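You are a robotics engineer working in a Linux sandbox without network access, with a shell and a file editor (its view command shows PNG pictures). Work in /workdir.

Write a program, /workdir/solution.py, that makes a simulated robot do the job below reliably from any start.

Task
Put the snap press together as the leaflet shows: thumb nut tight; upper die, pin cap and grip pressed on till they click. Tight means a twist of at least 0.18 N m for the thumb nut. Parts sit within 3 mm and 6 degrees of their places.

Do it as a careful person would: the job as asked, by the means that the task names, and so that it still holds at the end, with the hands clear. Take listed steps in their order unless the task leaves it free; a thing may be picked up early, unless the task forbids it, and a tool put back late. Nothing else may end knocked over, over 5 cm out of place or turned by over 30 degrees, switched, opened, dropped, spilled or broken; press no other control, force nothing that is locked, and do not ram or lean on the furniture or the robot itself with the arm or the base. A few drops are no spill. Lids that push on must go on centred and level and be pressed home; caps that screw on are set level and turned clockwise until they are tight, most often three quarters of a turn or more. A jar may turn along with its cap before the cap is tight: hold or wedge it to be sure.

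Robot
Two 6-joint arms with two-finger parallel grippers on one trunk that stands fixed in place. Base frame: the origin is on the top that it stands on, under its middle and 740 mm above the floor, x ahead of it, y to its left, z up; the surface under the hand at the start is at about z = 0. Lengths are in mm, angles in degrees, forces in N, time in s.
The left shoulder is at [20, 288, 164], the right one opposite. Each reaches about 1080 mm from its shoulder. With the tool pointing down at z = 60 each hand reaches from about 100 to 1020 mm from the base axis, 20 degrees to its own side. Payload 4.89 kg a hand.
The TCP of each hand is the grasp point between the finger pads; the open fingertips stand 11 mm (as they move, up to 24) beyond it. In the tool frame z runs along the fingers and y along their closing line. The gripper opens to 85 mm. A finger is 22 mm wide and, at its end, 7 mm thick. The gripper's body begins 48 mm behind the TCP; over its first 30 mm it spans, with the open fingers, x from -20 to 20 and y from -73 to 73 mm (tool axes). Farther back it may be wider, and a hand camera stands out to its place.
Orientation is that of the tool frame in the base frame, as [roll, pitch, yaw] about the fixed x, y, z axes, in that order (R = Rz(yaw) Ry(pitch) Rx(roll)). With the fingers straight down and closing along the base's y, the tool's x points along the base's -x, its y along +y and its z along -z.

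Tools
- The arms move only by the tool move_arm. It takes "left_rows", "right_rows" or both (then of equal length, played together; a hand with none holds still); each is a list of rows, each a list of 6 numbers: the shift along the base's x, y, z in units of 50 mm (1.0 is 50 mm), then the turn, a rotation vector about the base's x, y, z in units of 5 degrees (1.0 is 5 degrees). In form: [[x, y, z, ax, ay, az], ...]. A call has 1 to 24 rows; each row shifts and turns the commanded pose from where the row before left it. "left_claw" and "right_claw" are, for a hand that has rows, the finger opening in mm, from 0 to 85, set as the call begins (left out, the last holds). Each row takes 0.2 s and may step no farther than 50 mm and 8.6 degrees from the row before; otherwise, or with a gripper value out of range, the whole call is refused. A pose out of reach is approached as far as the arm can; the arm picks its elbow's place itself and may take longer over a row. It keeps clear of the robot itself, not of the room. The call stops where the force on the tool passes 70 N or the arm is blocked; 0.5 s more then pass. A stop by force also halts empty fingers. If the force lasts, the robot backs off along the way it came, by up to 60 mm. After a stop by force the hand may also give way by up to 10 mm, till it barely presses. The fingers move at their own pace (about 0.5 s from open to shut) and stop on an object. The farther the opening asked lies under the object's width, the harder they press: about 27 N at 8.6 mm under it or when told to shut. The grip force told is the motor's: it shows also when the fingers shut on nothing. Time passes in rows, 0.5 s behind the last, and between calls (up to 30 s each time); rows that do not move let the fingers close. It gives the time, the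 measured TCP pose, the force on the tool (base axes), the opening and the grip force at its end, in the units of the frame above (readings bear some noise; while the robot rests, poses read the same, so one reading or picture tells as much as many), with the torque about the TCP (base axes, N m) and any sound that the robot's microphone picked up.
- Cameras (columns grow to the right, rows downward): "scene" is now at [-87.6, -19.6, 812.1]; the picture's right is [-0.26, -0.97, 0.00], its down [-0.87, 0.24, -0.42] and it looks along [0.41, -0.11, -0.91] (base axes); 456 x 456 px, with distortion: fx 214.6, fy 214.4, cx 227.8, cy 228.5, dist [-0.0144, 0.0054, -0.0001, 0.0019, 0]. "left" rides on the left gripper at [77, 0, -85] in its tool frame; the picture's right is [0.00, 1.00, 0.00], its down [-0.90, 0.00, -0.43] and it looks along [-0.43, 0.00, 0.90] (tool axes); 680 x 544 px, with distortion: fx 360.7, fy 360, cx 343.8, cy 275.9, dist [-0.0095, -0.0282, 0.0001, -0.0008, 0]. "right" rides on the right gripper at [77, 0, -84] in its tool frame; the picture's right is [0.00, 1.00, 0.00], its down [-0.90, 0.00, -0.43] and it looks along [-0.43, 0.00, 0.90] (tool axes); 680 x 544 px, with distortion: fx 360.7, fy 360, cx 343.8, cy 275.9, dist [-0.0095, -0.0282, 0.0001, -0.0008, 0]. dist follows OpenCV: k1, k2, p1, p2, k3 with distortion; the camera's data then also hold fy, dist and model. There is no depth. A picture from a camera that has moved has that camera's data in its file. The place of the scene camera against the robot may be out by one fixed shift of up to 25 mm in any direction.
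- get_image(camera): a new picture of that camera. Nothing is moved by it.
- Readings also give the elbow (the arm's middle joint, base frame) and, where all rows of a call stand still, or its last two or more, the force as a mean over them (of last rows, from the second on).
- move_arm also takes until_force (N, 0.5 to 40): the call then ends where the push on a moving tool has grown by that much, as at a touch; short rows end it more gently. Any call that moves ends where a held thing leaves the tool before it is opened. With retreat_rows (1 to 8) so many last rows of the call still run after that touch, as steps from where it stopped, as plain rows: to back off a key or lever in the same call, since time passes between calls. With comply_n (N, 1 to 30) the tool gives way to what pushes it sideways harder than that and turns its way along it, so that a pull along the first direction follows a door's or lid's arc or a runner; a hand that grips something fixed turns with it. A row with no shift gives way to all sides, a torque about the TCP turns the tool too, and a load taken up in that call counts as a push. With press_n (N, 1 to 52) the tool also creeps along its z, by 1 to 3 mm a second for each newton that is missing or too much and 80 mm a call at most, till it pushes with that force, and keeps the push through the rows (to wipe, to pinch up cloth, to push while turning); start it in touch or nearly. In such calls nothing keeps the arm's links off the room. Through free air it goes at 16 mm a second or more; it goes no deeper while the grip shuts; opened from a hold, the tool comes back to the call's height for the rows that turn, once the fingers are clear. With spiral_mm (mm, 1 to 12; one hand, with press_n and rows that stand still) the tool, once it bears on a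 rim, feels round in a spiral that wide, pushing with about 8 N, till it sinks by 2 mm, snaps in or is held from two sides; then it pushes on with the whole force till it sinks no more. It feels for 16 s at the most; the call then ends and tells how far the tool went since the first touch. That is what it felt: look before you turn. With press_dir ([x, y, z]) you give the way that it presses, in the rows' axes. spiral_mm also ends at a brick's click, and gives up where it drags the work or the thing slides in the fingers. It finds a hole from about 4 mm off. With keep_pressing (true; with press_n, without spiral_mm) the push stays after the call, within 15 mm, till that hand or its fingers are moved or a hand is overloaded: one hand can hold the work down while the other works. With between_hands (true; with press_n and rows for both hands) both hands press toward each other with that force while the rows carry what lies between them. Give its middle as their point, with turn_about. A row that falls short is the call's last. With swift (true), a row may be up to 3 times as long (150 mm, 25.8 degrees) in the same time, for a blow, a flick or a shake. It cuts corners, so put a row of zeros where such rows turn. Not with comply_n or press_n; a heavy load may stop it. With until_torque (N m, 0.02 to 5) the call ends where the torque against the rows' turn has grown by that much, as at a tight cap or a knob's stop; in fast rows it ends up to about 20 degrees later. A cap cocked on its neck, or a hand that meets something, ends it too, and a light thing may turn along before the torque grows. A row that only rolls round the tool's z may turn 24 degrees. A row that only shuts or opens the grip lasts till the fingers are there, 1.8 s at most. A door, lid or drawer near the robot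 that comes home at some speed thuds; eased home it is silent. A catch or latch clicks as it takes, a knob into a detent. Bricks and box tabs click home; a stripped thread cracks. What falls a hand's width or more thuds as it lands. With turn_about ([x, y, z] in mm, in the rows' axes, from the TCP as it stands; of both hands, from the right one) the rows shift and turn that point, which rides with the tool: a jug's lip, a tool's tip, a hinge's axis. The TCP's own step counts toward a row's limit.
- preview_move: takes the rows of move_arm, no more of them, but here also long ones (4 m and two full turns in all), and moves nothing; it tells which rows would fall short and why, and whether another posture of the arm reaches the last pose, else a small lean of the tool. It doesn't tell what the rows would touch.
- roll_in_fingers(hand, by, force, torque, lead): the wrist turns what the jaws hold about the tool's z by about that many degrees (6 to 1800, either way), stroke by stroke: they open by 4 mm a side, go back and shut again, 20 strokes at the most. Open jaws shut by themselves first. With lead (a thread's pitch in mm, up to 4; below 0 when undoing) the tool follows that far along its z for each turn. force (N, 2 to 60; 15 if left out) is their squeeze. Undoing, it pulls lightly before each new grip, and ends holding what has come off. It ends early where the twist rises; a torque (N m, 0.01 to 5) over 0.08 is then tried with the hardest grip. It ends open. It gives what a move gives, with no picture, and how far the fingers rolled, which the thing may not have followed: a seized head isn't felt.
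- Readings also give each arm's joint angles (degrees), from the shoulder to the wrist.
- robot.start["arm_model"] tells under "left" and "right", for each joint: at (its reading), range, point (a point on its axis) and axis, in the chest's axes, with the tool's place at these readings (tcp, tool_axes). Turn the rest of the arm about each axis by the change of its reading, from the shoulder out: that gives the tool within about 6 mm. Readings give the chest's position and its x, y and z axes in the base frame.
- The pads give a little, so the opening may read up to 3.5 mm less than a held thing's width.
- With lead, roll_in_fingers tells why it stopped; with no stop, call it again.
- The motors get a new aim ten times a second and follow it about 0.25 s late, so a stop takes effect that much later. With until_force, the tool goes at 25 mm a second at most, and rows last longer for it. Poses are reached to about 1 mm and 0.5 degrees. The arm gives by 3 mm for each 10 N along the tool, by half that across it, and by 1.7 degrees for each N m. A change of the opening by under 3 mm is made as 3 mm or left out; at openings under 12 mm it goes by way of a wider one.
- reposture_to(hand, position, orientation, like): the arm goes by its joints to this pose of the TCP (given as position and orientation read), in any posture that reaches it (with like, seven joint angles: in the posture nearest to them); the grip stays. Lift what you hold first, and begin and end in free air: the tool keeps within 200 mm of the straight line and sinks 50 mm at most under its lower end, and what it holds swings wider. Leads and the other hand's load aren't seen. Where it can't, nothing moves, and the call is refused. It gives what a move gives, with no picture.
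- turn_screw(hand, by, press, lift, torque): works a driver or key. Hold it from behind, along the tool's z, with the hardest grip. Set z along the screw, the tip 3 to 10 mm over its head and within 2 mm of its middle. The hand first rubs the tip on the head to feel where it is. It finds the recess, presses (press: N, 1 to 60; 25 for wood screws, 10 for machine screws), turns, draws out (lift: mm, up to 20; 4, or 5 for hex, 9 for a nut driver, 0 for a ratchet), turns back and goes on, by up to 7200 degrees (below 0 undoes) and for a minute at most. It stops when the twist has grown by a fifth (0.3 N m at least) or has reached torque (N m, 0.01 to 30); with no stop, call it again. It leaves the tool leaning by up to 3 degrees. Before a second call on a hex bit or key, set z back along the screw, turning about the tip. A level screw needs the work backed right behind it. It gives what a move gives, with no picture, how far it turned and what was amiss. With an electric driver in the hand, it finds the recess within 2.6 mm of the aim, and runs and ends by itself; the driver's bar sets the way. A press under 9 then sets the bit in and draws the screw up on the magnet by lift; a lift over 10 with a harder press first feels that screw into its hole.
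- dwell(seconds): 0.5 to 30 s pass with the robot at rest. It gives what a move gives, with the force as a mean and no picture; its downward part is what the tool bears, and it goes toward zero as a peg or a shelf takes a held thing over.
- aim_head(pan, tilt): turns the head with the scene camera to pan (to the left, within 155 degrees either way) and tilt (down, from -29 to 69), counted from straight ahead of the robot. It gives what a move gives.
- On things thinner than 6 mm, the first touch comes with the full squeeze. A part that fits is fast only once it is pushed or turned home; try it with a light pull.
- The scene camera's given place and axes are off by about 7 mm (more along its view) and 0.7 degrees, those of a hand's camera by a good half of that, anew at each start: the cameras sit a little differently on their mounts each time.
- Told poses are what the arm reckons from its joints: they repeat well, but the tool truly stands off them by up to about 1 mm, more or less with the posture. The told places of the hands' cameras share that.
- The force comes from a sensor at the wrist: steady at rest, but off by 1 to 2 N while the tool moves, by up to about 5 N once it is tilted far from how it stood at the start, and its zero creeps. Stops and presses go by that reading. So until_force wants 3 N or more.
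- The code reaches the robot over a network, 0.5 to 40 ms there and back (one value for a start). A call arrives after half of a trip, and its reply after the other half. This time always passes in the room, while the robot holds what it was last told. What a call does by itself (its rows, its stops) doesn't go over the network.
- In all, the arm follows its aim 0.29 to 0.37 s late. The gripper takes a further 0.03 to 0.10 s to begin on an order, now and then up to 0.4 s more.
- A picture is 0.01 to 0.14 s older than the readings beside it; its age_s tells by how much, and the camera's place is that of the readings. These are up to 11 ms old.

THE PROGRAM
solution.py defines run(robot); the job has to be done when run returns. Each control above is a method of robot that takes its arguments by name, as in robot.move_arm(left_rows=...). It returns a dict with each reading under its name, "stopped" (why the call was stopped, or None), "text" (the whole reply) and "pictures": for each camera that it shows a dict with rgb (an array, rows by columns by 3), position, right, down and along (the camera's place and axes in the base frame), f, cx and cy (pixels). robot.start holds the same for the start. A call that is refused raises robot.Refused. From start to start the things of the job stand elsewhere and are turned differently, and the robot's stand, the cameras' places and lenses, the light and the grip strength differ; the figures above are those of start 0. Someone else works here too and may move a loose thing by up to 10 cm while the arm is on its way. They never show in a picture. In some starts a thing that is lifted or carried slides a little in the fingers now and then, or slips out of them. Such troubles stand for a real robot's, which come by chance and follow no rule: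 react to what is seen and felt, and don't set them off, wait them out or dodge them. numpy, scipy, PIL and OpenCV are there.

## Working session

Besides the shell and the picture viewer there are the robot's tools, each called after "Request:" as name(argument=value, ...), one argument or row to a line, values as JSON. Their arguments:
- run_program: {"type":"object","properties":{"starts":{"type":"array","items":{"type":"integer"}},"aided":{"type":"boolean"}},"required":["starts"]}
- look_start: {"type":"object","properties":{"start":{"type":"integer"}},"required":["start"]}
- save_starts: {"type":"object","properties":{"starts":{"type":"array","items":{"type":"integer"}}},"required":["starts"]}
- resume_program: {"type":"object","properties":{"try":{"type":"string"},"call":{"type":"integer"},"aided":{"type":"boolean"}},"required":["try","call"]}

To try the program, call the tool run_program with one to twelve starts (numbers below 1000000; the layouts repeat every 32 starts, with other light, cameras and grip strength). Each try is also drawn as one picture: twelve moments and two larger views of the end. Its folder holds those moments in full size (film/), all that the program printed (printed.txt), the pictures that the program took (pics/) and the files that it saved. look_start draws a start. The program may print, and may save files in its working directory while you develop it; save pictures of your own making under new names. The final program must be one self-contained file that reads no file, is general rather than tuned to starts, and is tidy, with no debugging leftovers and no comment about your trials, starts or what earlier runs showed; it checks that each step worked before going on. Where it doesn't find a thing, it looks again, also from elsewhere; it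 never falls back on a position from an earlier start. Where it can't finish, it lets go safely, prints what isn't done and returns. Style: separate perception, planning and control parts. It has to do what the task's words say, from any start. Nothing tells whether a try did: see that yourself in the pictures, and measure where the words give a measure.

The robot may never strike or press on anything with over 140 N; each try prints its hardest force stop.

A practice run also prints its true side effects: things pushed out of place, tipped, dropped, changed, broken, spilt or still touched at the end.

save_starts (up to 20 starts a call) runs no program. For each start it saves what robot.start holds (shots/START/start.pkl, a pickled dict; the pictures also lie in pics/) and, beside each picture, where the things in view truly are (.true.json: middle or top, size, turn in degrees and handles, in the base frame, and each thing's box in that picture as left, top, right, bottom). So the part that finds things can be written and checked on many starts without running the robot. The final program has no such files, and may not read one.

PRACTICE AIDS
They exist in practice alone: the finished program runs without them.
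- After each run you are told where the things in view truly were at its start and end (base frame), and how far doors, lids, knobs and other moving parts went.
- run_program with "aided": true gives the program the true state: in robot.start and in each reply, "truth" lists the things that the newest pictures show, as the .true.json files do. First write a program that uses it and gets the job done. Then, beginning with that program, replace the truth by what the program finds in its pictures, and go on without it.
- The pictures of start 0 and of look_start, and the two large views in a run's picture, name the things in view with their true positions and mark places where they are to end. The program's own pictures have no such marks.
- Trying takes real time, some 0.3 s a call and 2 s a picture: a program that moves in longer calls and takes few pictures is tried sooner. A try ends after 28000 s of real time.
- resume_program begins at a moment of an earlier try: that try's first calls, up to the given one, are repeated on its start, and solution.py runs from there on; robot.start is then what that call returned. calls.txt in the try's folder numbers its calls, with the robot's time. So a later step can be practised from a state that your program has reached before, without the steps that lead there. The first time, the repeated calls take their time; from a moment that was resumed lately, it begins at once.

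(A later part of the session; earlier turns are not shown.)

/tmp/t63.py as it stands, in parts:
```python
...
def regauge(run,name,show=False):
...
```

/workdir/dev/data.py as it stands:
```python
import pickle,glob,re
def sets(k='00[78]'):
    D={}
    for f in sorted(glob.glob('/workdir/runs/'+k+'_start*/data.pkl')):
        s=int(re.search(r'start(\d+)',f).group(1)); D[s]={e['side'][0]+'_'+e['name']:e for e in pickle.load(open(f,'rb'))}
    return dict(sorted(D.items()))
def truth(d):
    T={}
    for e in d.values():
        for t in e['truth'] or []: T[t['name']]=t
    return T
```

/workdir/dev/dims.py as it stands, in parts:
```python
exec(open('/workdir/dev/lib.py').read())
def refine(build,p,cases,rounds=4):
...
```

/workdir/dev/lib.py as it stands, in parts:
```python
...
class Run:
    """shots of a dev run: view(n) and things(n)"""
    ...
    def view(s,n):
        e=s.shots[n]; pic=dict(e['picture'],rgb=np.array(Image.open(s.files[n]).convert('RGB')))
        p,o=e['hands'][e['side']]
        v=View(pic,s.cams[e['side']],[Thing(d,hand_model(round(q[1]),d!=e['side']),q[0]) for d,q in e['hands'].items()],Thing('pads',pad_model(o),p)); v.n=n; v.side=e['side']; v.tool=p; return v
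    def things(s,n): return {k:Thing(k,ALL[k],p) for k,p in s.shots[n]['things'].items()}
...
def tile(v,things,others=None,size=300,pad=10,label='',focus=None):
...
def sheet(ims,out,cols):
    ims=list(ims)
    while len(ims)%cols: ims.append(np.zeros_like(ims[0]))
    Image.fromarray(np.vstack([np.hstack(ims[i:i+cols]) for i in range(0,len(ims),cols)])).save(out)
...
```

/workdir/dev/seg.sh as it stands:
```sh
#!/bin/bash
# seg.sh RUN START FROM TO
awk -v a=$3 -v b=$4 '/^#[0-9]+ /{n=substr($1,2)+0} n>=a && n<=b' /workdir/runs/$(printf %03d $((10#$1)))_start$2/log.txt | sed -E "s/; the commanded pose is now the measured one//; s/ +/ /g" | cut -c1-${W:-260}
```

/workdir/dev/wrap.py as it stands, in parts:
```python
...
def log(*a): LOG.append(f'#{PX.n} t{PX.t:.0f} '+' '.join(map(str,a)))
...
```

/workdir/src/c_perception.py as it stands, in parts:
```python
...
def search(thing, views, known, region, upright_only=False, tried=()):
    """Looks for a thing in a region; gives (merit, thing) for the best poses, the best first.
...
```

```bash
cd /workdir; cat > /tmp/t64.py <<'EOF'
exec(open('/tmp/t63.py').read().split("if __name__")[0])
T=regauge('040_start82','press lever',True)[3:6]+regauge('040_start87','press lever',True)[9:12]
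sheet(T,'/tmp/o.png',3)
EOF
OMP_NUM_THREADS=1 python3 /tmp/t64.py;  W=230 dev/seg.sh 40 82 560 610
```

```text
040_start82 569 [ 0.79 -0.41 30.37] [-0.14  0.08  0.16] s0.64/0.61 || [ 0.92 -0.44 30.34] [-0.2  -0.08  0.1 ] s0.64/0.61  25.24 
040_start82 608 [ 0.28 -0.67 31.65] [0.84 0.28 0.31] s0.65/0.61 || [ 0.45 -0.7  31.65] [0.77 0.27 0.25] s0.65/0.63  -0.70 
040_start87 603 [-0.84 -1.02 27.26] [2.03 0.71 0.27] s0.61/0.61 || [-0.62 -0.99 27.4 ] [1.98 0.66 0.37] s0.61/0.62  24.61 
040_start87 614 [-1.7  -0.38 30.92] [-0.03 -0.33 -0.04] s0.48/0.58 || [ 0.2   0.02 31.51] [-0.06 -0.24 -0.17] s0.59/0.62  24.61 
040_start87 646 [-1.5   0.98 31.05] [0.26 0.15 0.19] s0.46/0.56 || [-0.19  1.18 31.4 ] [0.15 0.19 0.21] s0.51/0.57  24.34 
#569 t1058 press [0.39, 0.68, 0.57] [328.32 29.2 0.08 -0.06 -0.01 -0.18] [329.0, 29.0, 98.0]
#569 t1058 gauge 0.64 h-78 t1 camup views 3 d[0.05 0.31 0.04] r[-0.17 0. 0.41] slack [0. 0. 0.] [-0.2 -0.94 0.41] [-0.61 -0.31 0.09] press lever c[329.16 14.01 211.17] ax[0. 0. 1.] err[ -0.84 25.01 -11.83] tilt 65 | host [0. 0. 0.
#574 t1066 [move_arm] {'until_force': 6} r:p[328.9 6.6 221.8] F[ 0.7 0.1 -3.2] T[0. 0.12 0. ] o14.1 g22.7 stop=stopped in row 5 (right hand): ASKED 
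#574 t1066 slide left 25.24 F[ 0.7 0.1 -3.2] off [ 0.64 0.34 25.24 0.26 -0.22 -0.23]
#578 t1071 [move_arm] {'until_force': 6} r:p[329.7 6.9 221.6] F[ 1. 0.2 -3.4] T[-0.02 0.12 -0.01] o14.1 g22.8 stop=stopped in row 5 (right hand): ASKED 
#578 t1071 slide left 24.95 F[ 1. 0.2 -3.4] off [ 0.14 0.61 24.94 0.16 -0.12 0.16]
#581 t1076 [move_arm] {'until_force': 6} r:p[327.6 6.6 221.8] F[ 0.7 0.1 -3. ] T[ 0.01 0.05 -0.01] o14.1 g22.7 stop=stopped in row 5 (right hand): ASKED 
#581 t1076 slide left 24.77 F[ 0.7 0.1 -3. ] off [ 0.13 0.19 24.77 -0.24 0.18 -0.24]
#584 t1080 [move_arm] {'until_force': 6} r:p[330.4 6.1 221.8] F[ 1.1 0.3 -2.8] T[-0.02 0.14 0. ] o14.1 g22.8 stop=stopped in row 5 (right hand): ASKED 
#584 t1080 slide left 24.87 F[ 1.1 0.3 -2.8] off [-0.12 -0.27 24.87 -0.14 -0.22 0.27]
#588 t1086 [move_arm] {'until_force': 6} r:p[326.5 6.7 221.4] F[ 0.7 -0.1 -2.7] T[0.04 0.11 0. ] o14.1 g22.6 stop=stopped in row 5 (right hand): ASKED 
#588 t1086 slide left 24.47 F[ 0.7 -0.1 -2.7] off [ 0.04 0.32 24.47 -0.14 -0.22 -0.23]
#589 t1087 TROUBLE press lever : the press lever doesn't go in @ ['step', 'mount', 'insert_lever'] l:[328.8 65.7 279.3] h-89 t60 camdn o85.1 F[-0.9 -2. -1.8] r:[326.4 6.7 227.9] h-45 t1 camup o14.1 F[ 0.7 0.6 -3.4]
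#589 t1087 == state trouble
#596 t1099 press [0.67] [329.28 28.69 0.07 -0.04 0.01 -0.24] [329.0, 29.0, 98.0]
#608 t1117 press [0.34, 0.68, 0.59] [328.5 29.09 -0.01 -0.06 -0.01 -0.18] [329.0, 29.0, 98.0]
#608 t1117 gauge 0.65 h-78 t1 camup views 3 d[ 0.06 -0.2 0.08] r[-0.19 -0.98 0.06] slack [0. 0. 0.] [-0.37 -0.95 0.21] [-0.51 -0.46 0.25] press lever c[328.93 13.66 211.59] ax[ 0. -0.01 1. ] err[ -1.07 24.66 -11.41] tilt 66 | host
#610 t1122 slide left -0.70 F[0.4 0.5 1.9] off [-0.1 0.17 -0.7 0.14 0.17 0.31]
```

View /tmp/o.png

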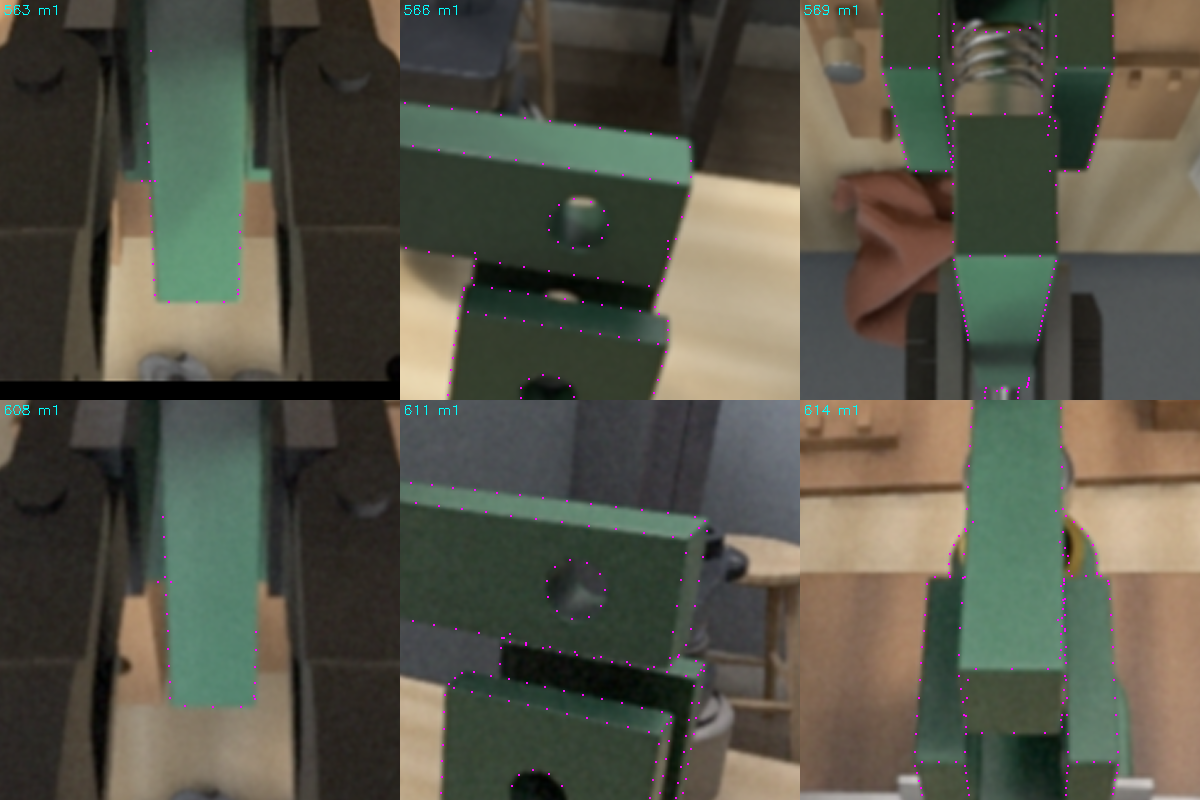

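```bash
cd /workdir; export OMP_NUM_THREADS=1; (python3 /tmp/t63.py "lever grip" 68 76 82 85 94 95; python3 /tmp/t63.py "pivot pin" 68 76 82 85 94 95 )> /tmp/a.txt & (python3 /tmp/t63.py "thumb nut" 64 67 68 70 76 82 85 87;  python3 /tmp/t63.py "edge guide" 64 67 68 70 76 92 ) > /tmp/b.txt; wait; cat /tmp/a.txt /tmp/b.txt; W=250 dev/seg.sh 40 76 730 800 | grep -E "gauge|slide|spiral"; W=250 dev/seg.sh 40 82 690 800 | grep -E "gauge|slide|spiral"
```

```text
040_start68 638 [ 1.8  -0.28 53.06] [-0.48 -0.13] s0.72/0.55 || [ 1.69 -0.52 53.21] [-0.56 -0.13] s0.73/0.55  -0.08 
040_start76 776 [-0.13 -4.34 56.45] [-0.08  1.8 ] s0.39/0.61 || [-0.42 -4.96 56.8 ] [0.18 4.96] s0.34/0.49  51.22 
040_start82 736 [ 0.21 -2.76 51.96] [ 2.16 -1.87] s0.65/0.42 || [ 1.07 -0.9  51.98] [ 2.81 -0.85] s0.65/0.42  48.54 
040_start82 764 [ 0.06  1.12 55.89] [-1.07  0.88] s0.54/0.53 || [-0.08  0.84 55.52] [-1.1   0.88] s0.54/0.52  0.07 F
040_start85 719 [-0.28 -0.59 54.77] [ 0.56 -0.19] s0.64/0.56 || [-0.25 -0.66 54.74] [ 0.62 -0.3 ] s0.64/0.57  0.21 F
040_start94 728 [-0.09  1.48 53.12] [ 1.58 -1.41] s0.66/0.59 || [-0.15  1.38 53.1 ] [ 1.53 -1.4 ] s0.66/0.59  0.24 F
040_start95 668 [ 0.97  0.87 51.38] [0.24 0.22] s0.66/0.67 || [ 0.87  0.66 51.44] [0.23 0.22] s0.67/0.67  -0.32 
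040_start68 539 [-0.49  0.17 44.11] [-0.32 -0.27] s0.54/0.60 || [-0.49  0.01 44.04] [-0.26  0.18] s0.54/0.60  0.28 F
040_start76 678 [ 1.01  0.06 43.27] [-0.75  1.5 ] s0.38/0.53 || [ 1.13  0.04 43.25] [-0.82  1.54] s0.37/0.54  31.89 
040_start82 647 [ 1.13  1.85 43.32] [ 0.52 -0.82] s0.56/0.62 || [ 1.11  1.96 43.31] [ 0.51 -0.94] s0.55/0.63  0.35 F
040_start85 623 [ 0.33  1.92 44.49] [ 0.74 -0.47] s0.53/0.64 || [ 0.48  2.3  44.75] [-0.31 -0.66] s0.48/0.64  -0.10 
040_start94 540 [-1.58 -0.05 43.28] [1.   1.15] s0.54/0.62 || [-1.63 -0.11 43.26] [0.96 1.15] s0.55/0.61  -0.18 
040_start95 571 [ 0.97  0.65 44.24] [0.39 0.07] s0.58/0.62 || [ 1.01  0.67 44.18] [0.3  0.03] s0.58/0.62  0.34 F
040_start64 152 [-1.36  1.38 15.78] [ 1.05 -0.32] s0.47/0.55 || [-1.02  0.35 18.41] [0.12 0.11] s0.68/0.55  2.16 F
040_start64 311 [ 3.18 -0.25 18.11] [-1.73  1.01] s0.41/0.64 || [ 3.09 -2.33 18.41] [-1.19  0.76] s0.52/0.60  5.21 F
040_start67 339 [ 1.13  1.35 17.85] [-2.43 -0.01] s0.58/0.64 || [ 1.07  1.99 17.97] [-2.12  0.05] s0.59/0.64  0.13 F
040_start68 106 [ 0.5   0.26 18.3 ] [-0.42 -0.5 ] s0.55/0.60 || [ 0.39  0.37 18.33] [-0.39 -0.43] s0.55/0.60  0.54 F
040_start70 119 [-1.38  0.27 20.24] [-0.04 -1.37] s0.66/0.63 || [-1.45 -0.1  19.85] [-0.08 -1.86] s0.68/0.61  -0.10 
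040_start76 122 [ 0.94 -1.4  18.47] [-0.45 -0.25] s0.52/0.59 || [ 0.91 -1.36 18.44] [-0.44 -0.21] s0.52/0.59  0.71 F
040_start82 111 [-0.17 -0.42 17.01] [-0.11 -0.24] s0.59/0.64 || [-0.02 -0.43 17.51] [-0.24 -0.34] s0.61/0.64  3.76 F
040_start85 115 [ 1.91 -1.53 19.6 ] [-0.98  0.97] s0.65/0.56 || [ 1.67 -1.68 19.62] [-0.96  0.92] s0.66/0.57  0.37 F
040_start87 111 [-0.12 -0.26 18.96] [ 0.19 -0.07] s0.50/0.49 || [-0.12 -0.29 19.07] [0.28 0.02] s0.49/0.49  0.50 F
040_start64 104 [-0.95  0.29 25.31] [ 0.12 -0.1   1.29] s0.57/0.52 || [-1.05  0.25 25.36] [ 0.12 -0.12  1.33] s0.57/0.52  10.23 
040_start67 299 [ 1.84 -0.63 25.4 ] [-0.03  0.15 -0.87] s0.61/0.58 || [ 1.85 -0.7  25.16] [-0.03  0.16 -0.84] s0.60/0.59  10.25 
040_start68 70 [-1.59  1.32 25.  ] [ 0.15  0.39 -0.26] s0.70/0.62 || [-1.69  0.99 25.08] [ 0.3   0.33 -0.36] s0.70/0.62  -0.11 
040_start70 70 [-1.44  0.14 24.77] [-0.68 -0.29 -0.1 ] s0.67/0.50 || [-1.5   0.19 24.65] [-0.8  -0.33 -0.17] s0.67/0.50  0.64 F
040_start76 81 [-0.21 -1.92 24.82] [-0.53 -0.35 -0.68] s0.61/0.49 || [-0.14 -1.74 24.79] [-0.71 -0.32 -0.64] s0.62/0.50  -0.01 
040_start92 69 [ 22.43  -2.3  -21.81] [  3.52 -35.95   2.64] s0.35/0.55 || [ 22.37  -2.25 -21.81] [  3.47 -35.97   2.51] s0.35/0.55 []
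#733 t1392 slide left -0.50 F[ 7.2 0.5 -0.5] off [-0.5 0.4 -0.5 -0.37 -0.21 0.27]
#776 t1486 gauge 0.39 h-125 t18 camdn views 3 d[-2.38 0.65 2.18] r[-0.51 -2.04 0.52] slack [0. 0. 0.] [0.57 0.11 0.32] [-0.36 -0.36 0.15] lever grip c[ 332.1 -138.76 219.56] ax[ 0.01 -0.89 0.45] err[ 0.1 -2.76 -1.44] tilt 66 | host [ 0.43 29.8 179.94
#782 t1499 slide left 51.22 F[ 1.1 -0.9 -0.2] off [ 0.9 -46.43 21.6 0.1 -0.05 -0.05]
#783 t1516 [move_arm] {'press_n': 8, 'press_dir': [-0.010348536941678019, 0.9066801811589111, -0.42169177947497827], 'spiral_mm': 3} r:p[ 336.6 -131.2 248.8] F[ 0.4 -6. 2.3] T[-0.29 0.05 0.06] o23.9 g22.4 stop= {'the right tool went since the first t
#784 t1518 slide left 48.41 F[ 0.9 -0.4 0.9] off [ 0.65 -44.01 20.15 0.1 -0.2 -0.15]
#785 t1531 [move_arm] {'press_n': 8, 'press_dir': [-0.010348536941678019, 0.9066801811589111, -0.42169177947497827], 'spiral_mm': 3} r:p[ 339.4 -112.3 241.5] F[ 0.8 -0.8 0.1] T[-0.1 0.13 0. ] o23.9 g22.1 stop=stopped in row 2 (right hand): it sank an
#786 t1532 slide left 27.61 F[ 0.7 1. -1. ] off [ 0.36 -25.15 11.41 0.2 -0.1 0.02]
#787 t1540 [move_arm] {'press_n': 8, 'press_dir': [-0.010348536941678019, 0.9066801811589111, -0.42169177947497827], 'spiral_mm': 3} r:p[339.5 -85.7 225.7] F[ 0.4 -3.7 0. ] T[-0.1 0.08 -0.02] o23.9 g21.8 stop=stopped in row 2 (right hand): it sank an
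#788 t1541 slide left -0.31 F[ 1. -2.8 0.2] off [-0.06 0.17 -0.37 -0.2 -0. 0.1 ]
#694 t1273 slide left 0.03 F[ 8.7 0.1 -1.2] off [ 0.03 0.14 0.31 0.25 -0.26 0.03]
#736 t1344 gauge 0.65 h-156 t10 camup views 3 d[-2.09 0.51 1.71] r[-0.16 -0.78 -0.15] slack [0. 0. 0.] [-0.17 -0.41 -0.98] [ 0.01 -0.35 -0. ] lever grip c[ 326.49 -133.09 219.48] ax[ 0.01 -0.92 0.4 ] err[-0.51 -0.09 -0.52] tilt 66 | host [ 1.15 28.91
#743 t1362 slide left 48.54 F[ 1.8 -1.3 0. ] off [ -0.37 -43.79 20.97 -0.02 0.21 -0.29]
#744 t1379 [move_arm] {'press_n': 8, 'press_dir': [0.02519478617379293, 0.901444133432798, -0.43216165615335644], 'spiral_mm': 3} r:p[ 331.4 -142. 248.8] F[ 1.3 -6.3 1.8] T[-0.23 0.23 -0.01] o24.4 g22.6 stop= {'the right tool went since the first tou
#764 t1408 gauge 0.54 h-148 t11 camup views 3 d[ 0.41 -0.55 -0.16] r[0.28 0.2 0.53] slack [0. 0. 0.] [ 0.16 -0.65 0.45] [-1.18 -0.08 -1.03] lever grip c[ 332.76 -135.49 224.41] ax[ 0. -0.9 0.44] err[-0.24 0.51 -0.59] tilt 64 | host [ 0.11 30.79 179.7
#771 t1430 slide left 0.07 F[ 1.4 -2.2 0.1] off [ 1.44 -0.05 -0.01 -0.37 0.17 -0.04]
```

```bash
cd /workdir; cat > /tmp/s2.py <<'EOF'
import glob,re,collections,numpy as np
D=collections.defaultdict(lambda:([],[]))
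for f in sorted(glob.glob('/workdir/runs/0[34][089]_*/log.txt')):
    sv=False
    for l in open(f):
        if 'state survey' in l: sv=True
        m=re.search(r'search ([\d.]+) ([a-z ]+) c\[(.*?)\] ax\[(.*?)\] err\[(.*?)\] tilt (\d+) (\d+)s',l)
        if m and m[2] not in('press','leaflet','small board','lever board'):
            e=np.linalg.norm(np.array(m[5].split(),float)); big=e>(35 if m[2]=='press lever' else 12)
            D[(m[2],sv)][int(big)].append(float(m[1]))
for k,v in sorted(D.items()): print(k,'\n   true',sorted(v[0]),'\n   false',sorted(v[1]))
EOF
python3 /tmp/s2.py
```

```text
('edge guide', False) 
   true [0.56, 0.58, 0.61, 0.62, 0.62, 0.65, 0.66, 0.67, 0.68, 0.68, 0.68, 0.69, 0.7, 0.7, 0.7, 0.7, 0.71, 0.73] 
   false [0.5, 0.5]
('edge guide', True) 
   true [0.48, 0.59, 0.59, 0.6, 0.62, 0.63, 0.65, 0.65, 0.65, 0.66, 0.66, 0.67, 0.67, 0.67, 0.69, 0.69, 0.7, 0.71, 0.71, 0.72, 0.72, 0.73, 0.73, 0.73, 0.74, 0.75, 0.75, 0.76, 0.76, 0.76, 0.77, 0.77, 0.78, 0.78, 0.78, 0.79, 0.79, 0.8, 0.8, 0.81, 0.84, 0.84, 0.84, 0.85] 
   false [0.14, 0.25, 0.25, 0.26, 0.27, 0.28, 0.28, 0.28, 0.29, 0.29, 0.29, 0.3, 0.3, 0.31, 0.34, 0.34, 0.35, 0.37, 0.39, 0.39, 0.39, 0.39, 0.4, 0.4, 0.4, 0.4, 0.4, 0.41, 0.41, 0.41, 0.41, 0.42, 0.42, 0.42, 0.43, 0.43, 0.44, 0.44, 0.44, 0.45, 0.45, 0.45, 0.45, 0.47, 0.47, 0.47, 0.47, 0.47, 0.47, 0.47, 0.47, 0.47, 0.47, 0.47, 0.47, 0.47, 0.48, 0.48, 0.49, 0.49, 0.49, 0.49, 0.5, 0.5, 0.5, 0.5, 0.5, 0.51, 0.51, 0.51, 0.51, 0.51, 0.52, 0.52, 0.52, 0.52, 0.54, 0.55, 0.56, 0.61]
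('guide bushing', False) 
   true [0.57, 0.58, 0.6, 0.62, 0.62, 0.63, 0.63, 0.63, 0.63, 0.64, 0.64, 0.64, 0.64, 0.65, 0.65, 0.66, 0.68, 0.68, 0.69, 0.7] 
   false []
('guide bushing', True) 
   true [0.62, 0.63, 0.66, 0.66, 0.66, 0.66, 0.66, 0.66, 0.66, 0.67, 0.67, 0.68, 0.69, 0.69, 0.69, 0.69, 0.7, 0.7, 0.7, 0.71, 0.72, 0.72, 0.72, 0.73, 0.73, 0.73, 0.74, 0.75, 0.75, 0.75, 0.76, 0.76, 0.76, 0.77, 0.78] 
   false []
('lever grip', False) 
   true [0.56, 0.57, 0.59, 0.61, 0.62, 0.62, 0.63, 0.64, 0.64, 0.65, 0.66, 0.66, 0.67, 0.67, 0.68, 0.69, 0.7, 0.72, 0.72] 
   false [0.42]
('lever grip', True) 
   true [0.56, 0.56, 0.57, 0.58, 0.62, 0.62, 0.62, 0.63, 0.64, 0.65, 0.66, 0.66, 0.68, 0.68, 0.68, 0.68, 0.69, 0.69, 0.71, 0.72, 0.73, 0.76, 0.76, 0.77, 0.79, 0.79] 
   false [0.41, 0.43]
('lower die', True) 
   true [0.51, 0.67, 0.7, 0.71, 0.72, 0.74, 0.75, 0.75, 0.76, 0.76, 0.76, 0.76, 0.77, 0.78, 0.78] 
   false []
('pin cap', False) 
   true [0.56, 0.58, 0.59, 0.59, 0.62, 0.62, 0.63, 0.64, 0.64, 0.64, 0.65, 0.65, 0.66, 0.66, 0.68, 0.68, 0.68, 0.68, 0.68, 0.71] 
   false []
('pin cap', True) 
   true [0.4, 0.55, 0.56, 0.57, 0.57, 0.63, 0.64, 0.64, 0.64, 0.65, 0.65, 0.65, 0.65, 0.66, 0.68, 0.68, 0.7, 0.7, 0.7, 0.7, 0.7, 0.71, 0.71, 0.74, 0.74, 0.74, 0.75, 0.76, 0.76] 
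   false [0.13]
('pivot pin', True) 
   true [0.53, 0.56, 0.59, 0.59, 0.59, 0.63, 0.63, 0.63, 0.63, 0.67] 
   false []
('press lever', True) 
   true [0.17, 0.55, 0.57, 0.58, 0.61, 0.63, 0.65, 0.65, 0.67, 0.69, 0.69, 0.7, 0.7, 0.71, 0.72] 
   false []
('ram', True) 
   true [0.45, 0.45, 0.55, 0.56, 0.56, 0.56, 0.56, 0.58, 0.59, 0.6, 0.6] 
   false []
('return spring', False) 
   true [0.52, 0.53, 0.54, 0.54, 0.55, 0.55, 0.57, 0.58, 0.58, 0.59, 0.59, 0.6, 0.62, 0.63, 0.63, 0.64, 0.65, 0.67, 0.68, 0.69] 
   false []
('return spring', True) 
   true [0.5, 0.52, 0.52, 0.53, 0.54, 0.54, 0.55, 0.56, 0.56, 0.56, 0.57, 0.59, 0.59, 0.59, 0.6, 0.6, 0.6, 0.62, 0.64, 0.64, 0.65, 0.66, 0.67, 0.69, 0.69, 0.69, 0.7, 0.7] 
   false []
('thumb nut', False) 
   true [0.58, 0.6, 0.6, 0.62, 0.63, 0.66, 0.67, 0.68, 0.69, 0.7, 0.72, 0.73, 0.73, 0.73, 0.73, 0.73, 0.75, 0.76, 0.76, 0.76] 
   false []
('thumb nut', True) 
   true [0.42, 0.45, 0.45, 0.51, 0.52, 0.61, 0.64, 0.65, 0.66, 0.68, 0.68, 0.69, 0.69, 0.7, 0.71, 0.71, 0.72, 0.72, 0.72, 0.72, 0.72, 0.74, 0.74, 0.74, 0.74, 0.75, 0.75, 0.75, 0.75, 0.75, 0.76, 0.76, 0.76, 0.76, 0.78, 0.79, 0.79, 0.8] 
   false [0.23, 0.24, 0.28, 0.31, 0.32, 0.33, 0.34, 0.34, 0.35, 0.35, 0.35, 0.36, 0.36, 0.36, 0.36, 0.37, 0.37, 0.37, 0.38, 0.38, 0.38, 0.38, 0.38, 0.38, 0.38, 0.38, 0.38, 0.39, 0.39, 0.39, 0.39, 0.39, 0.39, 0.39, 0.39, 0.4, 0.41, 0.41, 0.41, 0.42, 0.42, 0.42, 0.43, 0.43, 0.43, 0.43, 0.43, 0.43, 0.44, 0.44]
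('upper die', True) 
   true [0.62, 0.65, 0.65, 0.68, 0.69, 0.69, 0.69, 0.69, 0.69, 0.7, 0.71, 0.72, 0.72, 0.73, 0.73, 0.73, 0.74, 0.74, 0.75, 0.76, 0.76, 0.76, 0.77, 0.78] 
   false [0.12]
```

```bash
cd /workdir; grep -E "search 0\.(4[7-9]|[5-9].) edge guide" runs/03[89]_*/log.txt runs/040_*/log.txt | python3 -c "
import sys,re,numpy as np
for l in sys.stdin:
    m=re.search(r'err\[(.*?)\]',l)
    if m and (np.linalg.norm(np.array(m[1].split(),float))>6 or ' 0.4' in l[:70]): print(re.sub(' +',' ',l.strip())[5:170])
" | awk 'NR<=60'
```

```text
038_start3/log.txt:#40 t51 search 0.50 edge guide c[482.07 351.01 9.43] ax[ 0.1 -0. 0.99] err[113.07 598.01 -14.57] tilt 25 9s
038_start3/log.txt:#52 t96 search 0.48 edge guide c[481.32 349.15 6.07] ax[-0.04 0.01 1. ] err[112.32 596.15 -17.93] tilt 25 2s
038_start3/log.txt:#60 t124 search 0.49 edge guide c[481.46 349.31 7.58] ax[-0.04 0. 1. ] err[112.46 596.31 -16.42] tilt 25 3s
038_start3/log.txt:#69 t152 search 0.49 edge guide c[481.27 349.25 7.24] ax[-0.04 -0. 1. ] err[112.27 596.25 -16.76] tilt 25 3s
038_start3/log.txt:#103 t222 search 0.52 edge guide c[481.1 351.6 10.72] ax[-0.08 0.02 1. ] err[112.1 598.6 -13.28] tilt 25 6s
038_start3/log.txt:#117 t272 search 0.47 edge guide c[480.45 349.32 7.31] ax[-0.14 0. 0.99] err[111.45 596.32 -16.69] tilt 25 3s
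038_start3/log.txt:#151 t340 search 0.52 edge guide c[481.48 351.18 11.38] ax[-0.07 0.01 1. ] err[112.48 598.18 -12.62] tilt 25 4s
038_start3/log.txt:#157 t377 search 0.48 edge guide c[480.92 349.87 7.95] ax[-0.14 0. 0.99] err[111.92 596.87 -16.05] tilt 25 2s
038_start3/log.txt:#165 t400 search 0.50 edge guide c[480.62 349.1 7.63] ax[-0.13 0. 0.99] err[111.62 596.1 -16.37] tilt 25 3s
039_start64/log.txt:#41 t58 search 0.61 edge guide c[ 305.72 -358.46 18.45] ax[-0.54 0.04 0.84] err[ 3.72 -1.46 -7.55] tilt 38 9s
039_start64/log.txt:#47 t97 search 0.71 edge guide c[ 306.08 -359.07 18.01] ax[-0.61 0.03 0.8 ] err[ 4.08 -2.07 -7.99] tilt 38 6s
039_start64/log.txt:#70 t165 search 0.66 edge guide c[ 415.69 -603.98 0.28] ax[0. 0.01 1. ] err[ -3.31 -0.98 -10.72] tilt 0 3s
039_start64/log.txt:#126 t262 search 0.66 edge guide c[ 415.82 -604.09 2.74] ax[-0.02 -0.01 1. ] err[-2.18 -2.09 -8.26] tilt 0 13s
039_start64/log.txt:#134 t304 search 0.65 edge guide c[ 416.28 -601.43 3.47] ax[-0.02 -0. 1. ] err[-1.72 0.57 -7.53] tilt 0 7s
039_start64/log.txt:#192 t439 search 0.65 edge guide c[ 414.52 -605.19 3.41] ax[ 0. -0.01 1. ] err[-2.48 -2.19 -7.59] tilt 0 9s
039_start64/log.txt:#200 t482 search 0.65 edge guide c[ 415.52 -602.75 3.48] ax[-0.02 -0. 1. ] err[-1.48 0.25 -7.52] tilt 0 5s
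039_start71/log.txt:#40 t53 search 0.70 edge guide c[ 338.61 -251.93 21.06] ax[-0.07 0. 1. ] err[-1.39 -1.93 -7.94] tilt 0 9s
039_start71/log.txt:#46 t89 search 0.81 edge guide c[ 339.75 -249.75 20.32] ax[-0.01 0. 1. ] err[-0.25 0.25 -8.68] tilt 0 6s
040_start64/log.txt:#41 t58 search 0.62 edge guide c[ 305.35 -358.29 18.54] ax[-0.56 0.02 0.83] err[ 3.35 -1.29 -7.46] tilt 38 19s
040_start64/log.txt:#47 t94 search 0.70 edge guide c[ 306.25 -357.75 19.14] ax[-0.63 0.04 0.78] err[ 4.25 -0.75 -6.86] tilt 38 5s
040_start64/log.txt:#59 t141 search 0.62 edge guide c[ 305.09 -357.77 19.37] ax[-0.65 0.03 0.76] err[ 3.09 -0.77 -6.63] tilt 38 8s
040_start64/log.txt:#83 t210 search 0.59 edge guide c[ 414.4 -601.7 5.09] ax[0.04 0.03 1. ] err[-2.6 -1.7 -5.91] tilt 0 9s
040_start67/log.txt:#40 t53 search 0.50 edge guide c[480.4 349.85 6.73] ax[-0.13 0. 0.99] err[111.4 596.85 -17.27] tilt 25 20s
040_start67/log.txt:#74 t160 search 0.47 edge guide c[482.18 350.48 2.56] ax[0.04 0. 1. ] err[113.18 597.48 -21.44] tilt 25 13s
040_start67/log.txt:#92 t200 search 0.49 edge guide c[ 478.94 -632.21 17.1 ] ax[-0.08 -0.61 -0.79] err[ 109.94 -385.21 -6.9 ] tilt 25 6s
040_start67/log.txt:#99 t213 search 0.51 edge guide c[ 479.34 -633.9 14.97] ax[-0.11 -0.59 -0.8 ] err[ 110.34 -386.9 -9.03] tilt 25 5s
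040_start67/log.txt:#123 t256 search 0.47 edge guide c[480.83 349.95 5.49] ax[-0.08 0. 1. ] err[111.83 596.95 -18.51] tilt 25 15s
040_start67/log.txt:#191 t401 search 0.47 edge guide c[481.07 350.24 5.45] ax[-0.08 0. 1. ] err[112.07 597.24 -18.55] tilt 25 20s
040_start67/log.txt:#271 t573 search 0.48 edge guide c[ 366.19 -245.99 16.54] ax[ 0.4 -0.03 0.91] err[-2.81 1.01 -7.46] tilt 25 11s
040_start67/log.txt:#277 t592 search 0.67 edge guide c[ 366.01 -246.26 16.68] ax[ 0.4 -0.03 0.92] err[-2.99 0.74 -7.32] tilt 25 4s
040_start68/log.txt:#40 t54 search 0.65 edge guide c[ 335.04 -306.36 18.99] ax[ 0.02 -0.18 0.98] err[ 1.04 2.64 -7.01] tilt 9 20s
040_start68/log.txt:#46 t91 search 0.79 edge guide c[ 334.75 -307.42 18.34] ax[-0.02 -0.16 0.99] err[ 0.75 1.58 -7.66] tilt 9 5s
040_start70/log.txt:#40 t51 search 0.70 edge guide c[ 374.71 -300.93 19.3 ] ax[-0.04 -0. 1. ] err[-1.29 -0.93 -9.7 ] tilt 0 15s
040_start70/log.txt:#46 t89 search 0.73 edge guide c[ 375.22 -299.02 21.67] ax[0. 0. 1.] err[-0.78 0.98 -7.33] tilt 0 5s
040_start75/log.txt:#40 t54 search 0.56 edge guide c[ 374.89 -364.49 17.8 ] ax[ 0.69 -0.02 0.72] err[-4.11 1.51 -7.2 ] tilt 31 20s
040_start75/log.txt:#46 t91 search 0.67 edge guide c[ 374.54 -364.36 17.76] ax[ 0.51 -0.01 0.86] err[-4.46 1.64 -7.24] tilt 31 4s
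040_start75/log.txt:#73 t158 search 0.80 edge guide c[ 373.39 -364.38 22.65] ax[ 1. -0.01 -0.03] err[-7.61 1.62 -0.35] tilt 90 7s
040_start75/log.txt:#84 t197 search 0.71 edge guide c[ 373.56 -363.67 21.7 ] ax[ 1. -0.01 -0.02] err[-7.44 2.33 -1.3 ] tilt 90 7s
040_start75/log.txt:#119 t278 search 0.52 edge guide c[481.63 250.74 1.22] ax[-0. 0.01 1. ] err[100.63 616.74 -21.78] tilt 90 15s
040_start75/log.txt:#130 t322 search 0.50 edge guide c[481.66 249.26 0.46] ax[ 0.16 -0. 0.99] err[100.66 615.26 -22.54] tilt 90 7s
040_start75/log.txt:#136 t334 search 0.47 edge guide c[481.28 249.23 0.03] ax[ 0.2 -0.01 0.98] err[100.28 615.23 -22.97] tilt 90 6s
040_start75/log.txt:#142 t370 search 0.50 edge guide c[481.22 249.24 -0.34] ax[ 0.2 -0. 0.98] err[100.22 615.24 -23.34] tilt 90 8s
040_start75/log.txt:#148 t383 search 0.51 edge guide c[481.33 249.27 0.11] ax[ 0.2 -0. 0.98] err[100.33 615.27 -22.89] tilt 90 7s
040_start75/log.txt:#205 t496 search 0.51 edge guide c[480.96 250.5 1.69] ax[0.03 0.01 1. ] err[ 99.96 616.5 -21.31] tilt 90 17s
040_start75/log.txt:#211 t520 search 0.47 edge guide c[481.25 249.27 0.54] ax[ 0.2 -0. 0.98] err[100.25 615.27 -22.46] tilt 90 5s
040_start75/log.txt:#217 t530 search 0.47 edge guide c[481.42 249.19 0.03] ax[ 0.2 -0. 0.98] err[100.42 615.19 -22.97] tilt 90 4s
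040_start75/log.txt:#261 t628 search 0.52 edge guide c[480.5 250.99 2.83] ax[ 0.16 -0. 0.99] err[ 99.5 616.99 -20.17] tilt 90 6s
040_start75/log.txt:#267 t641 search 0.50 edge guide c[481.42 249.26 0.3 ] ax[ 0.19 -0. 0.98] err[100.42 615.26 -22.7 ] tilt 90 4s
040_start75/log.txt:#273 t664 search 0.47 edge guide c[481.36 249.13 0.12] ax[ 0.2 -0. 0.98] err[100.36 615.13 -22.88] tilt 90 4s
040_start75/log.txt:#279 t673 search 0.47 edge guide c[481.43 249.22 -0.21] ax[ 0.2 -0. 0.98] err[100.43 615.22 -23.21] tilt 90 5s
040_start75/log.txt:#297 t710 search 0.49 edge guide c[479.57 250.62 1.58] ax[ 0.14 -0. 0.99] err[ 98.57 616.62 -21.42] tilt 90 8s
040_start75/log.txt:#303 t724 search 0.47 edge guide c[481.31 251.41 -0.31] ax[0.21 0. 0.98] err[100.31 617.41 -23.31] tilt 90 3s
040_start75/log.txt:#309 t733 search 0.47 edge guide c[481.21 249.17 -0.27] ax[0.21 0. 0.98] err[100.21 615.17 -23.27] tilt 90 4s
040_start75/log.txt:#321 t754 search 0.50 edge guide c[481.09 248.98 0.18] ax[-0.02 -0. 1. ] err[100.09 614.98 -22.82] tilt 90 6s
040_start75/log.txt:#350 t816 search 0.51 edge guide c[481.22 250.67 1.43] ax[0.02 0.01 1. ] err[100.22 616.67 -21.57] tilt 90 18s
040_start75/log.txt:#362 t851 search 0.47 edge guide c[481.32 249.15 0.32] ax[ 0.21 -0. 0.98] err[100.32 615.15 -22.68] tilt 90 4s
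040_start75/log.txt:#417 t983 search 0.61 edge guide c[480.98 249.23 0.25] ax[0.09 0. 1. ] err[ 99.98 615.23 -22.75] tilt 90 3s
040_start75/log.txt:#462 t1077 search 0.51 edge guide c[481.62 250.63 1.3 ] ax[0.01 0. 1. ] err[100.62 616.63 -21.7 ] tilt 90 9s
040_start75/log.txt:#473 t1122 search 0.54 edge guide c[480.39 250.95 3.95] ax[ 0.15 -0. 0.99] err[ 99.39 616.95 -19.05] tilt 90 3s
040_start75/log.txt:#479 t1131 search 0.55 edge guide c[480.62 251. 2.06] ax[ 0.11 -0. 0.99] err[ 99.62 617. -20.94] tilt 90 5s
```

```bash
cd /workdir; cat > /tmp/t65.py <<'EOF'
exec(open('/workdir/dev/lib.py').read())
T=[]
for run,n,name in (('040_start75',130,'edge guide'),('040_start75',479,'edge guide'),('040_start67',99,'edge guide'),('038_start3',69,'edge guide'),('040_start67',277,'edge guide'),('040_start64',83,'edge guide'),('040_start75',84,'edge guide'),('040_start92',47,'edge guide')):
    R=Run(run); ns=[k for k in sorted(R.shots) if k<=n][-2:]
    for k in ns:
        v=R.view(k); t=R.things(k).get(name); T.append(tile(v,[],focus=t,label=f'{run[-2:]} {k}',size=330) if 0 else cv2.putText(cv2.resize((255*np.clip(v.image,0,1)**.75).astype(np.uint8),(400,320),interpolation=cv2.INTER_AREA),f'{run} {k}',(3,14),0,.5,(0,255,255)))
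sheet(T,'/tmp/o.png',4)
EOF
OMP_NUM_THREADS=1 python3 /tmp/t65.py
```

```text
(no output)
```

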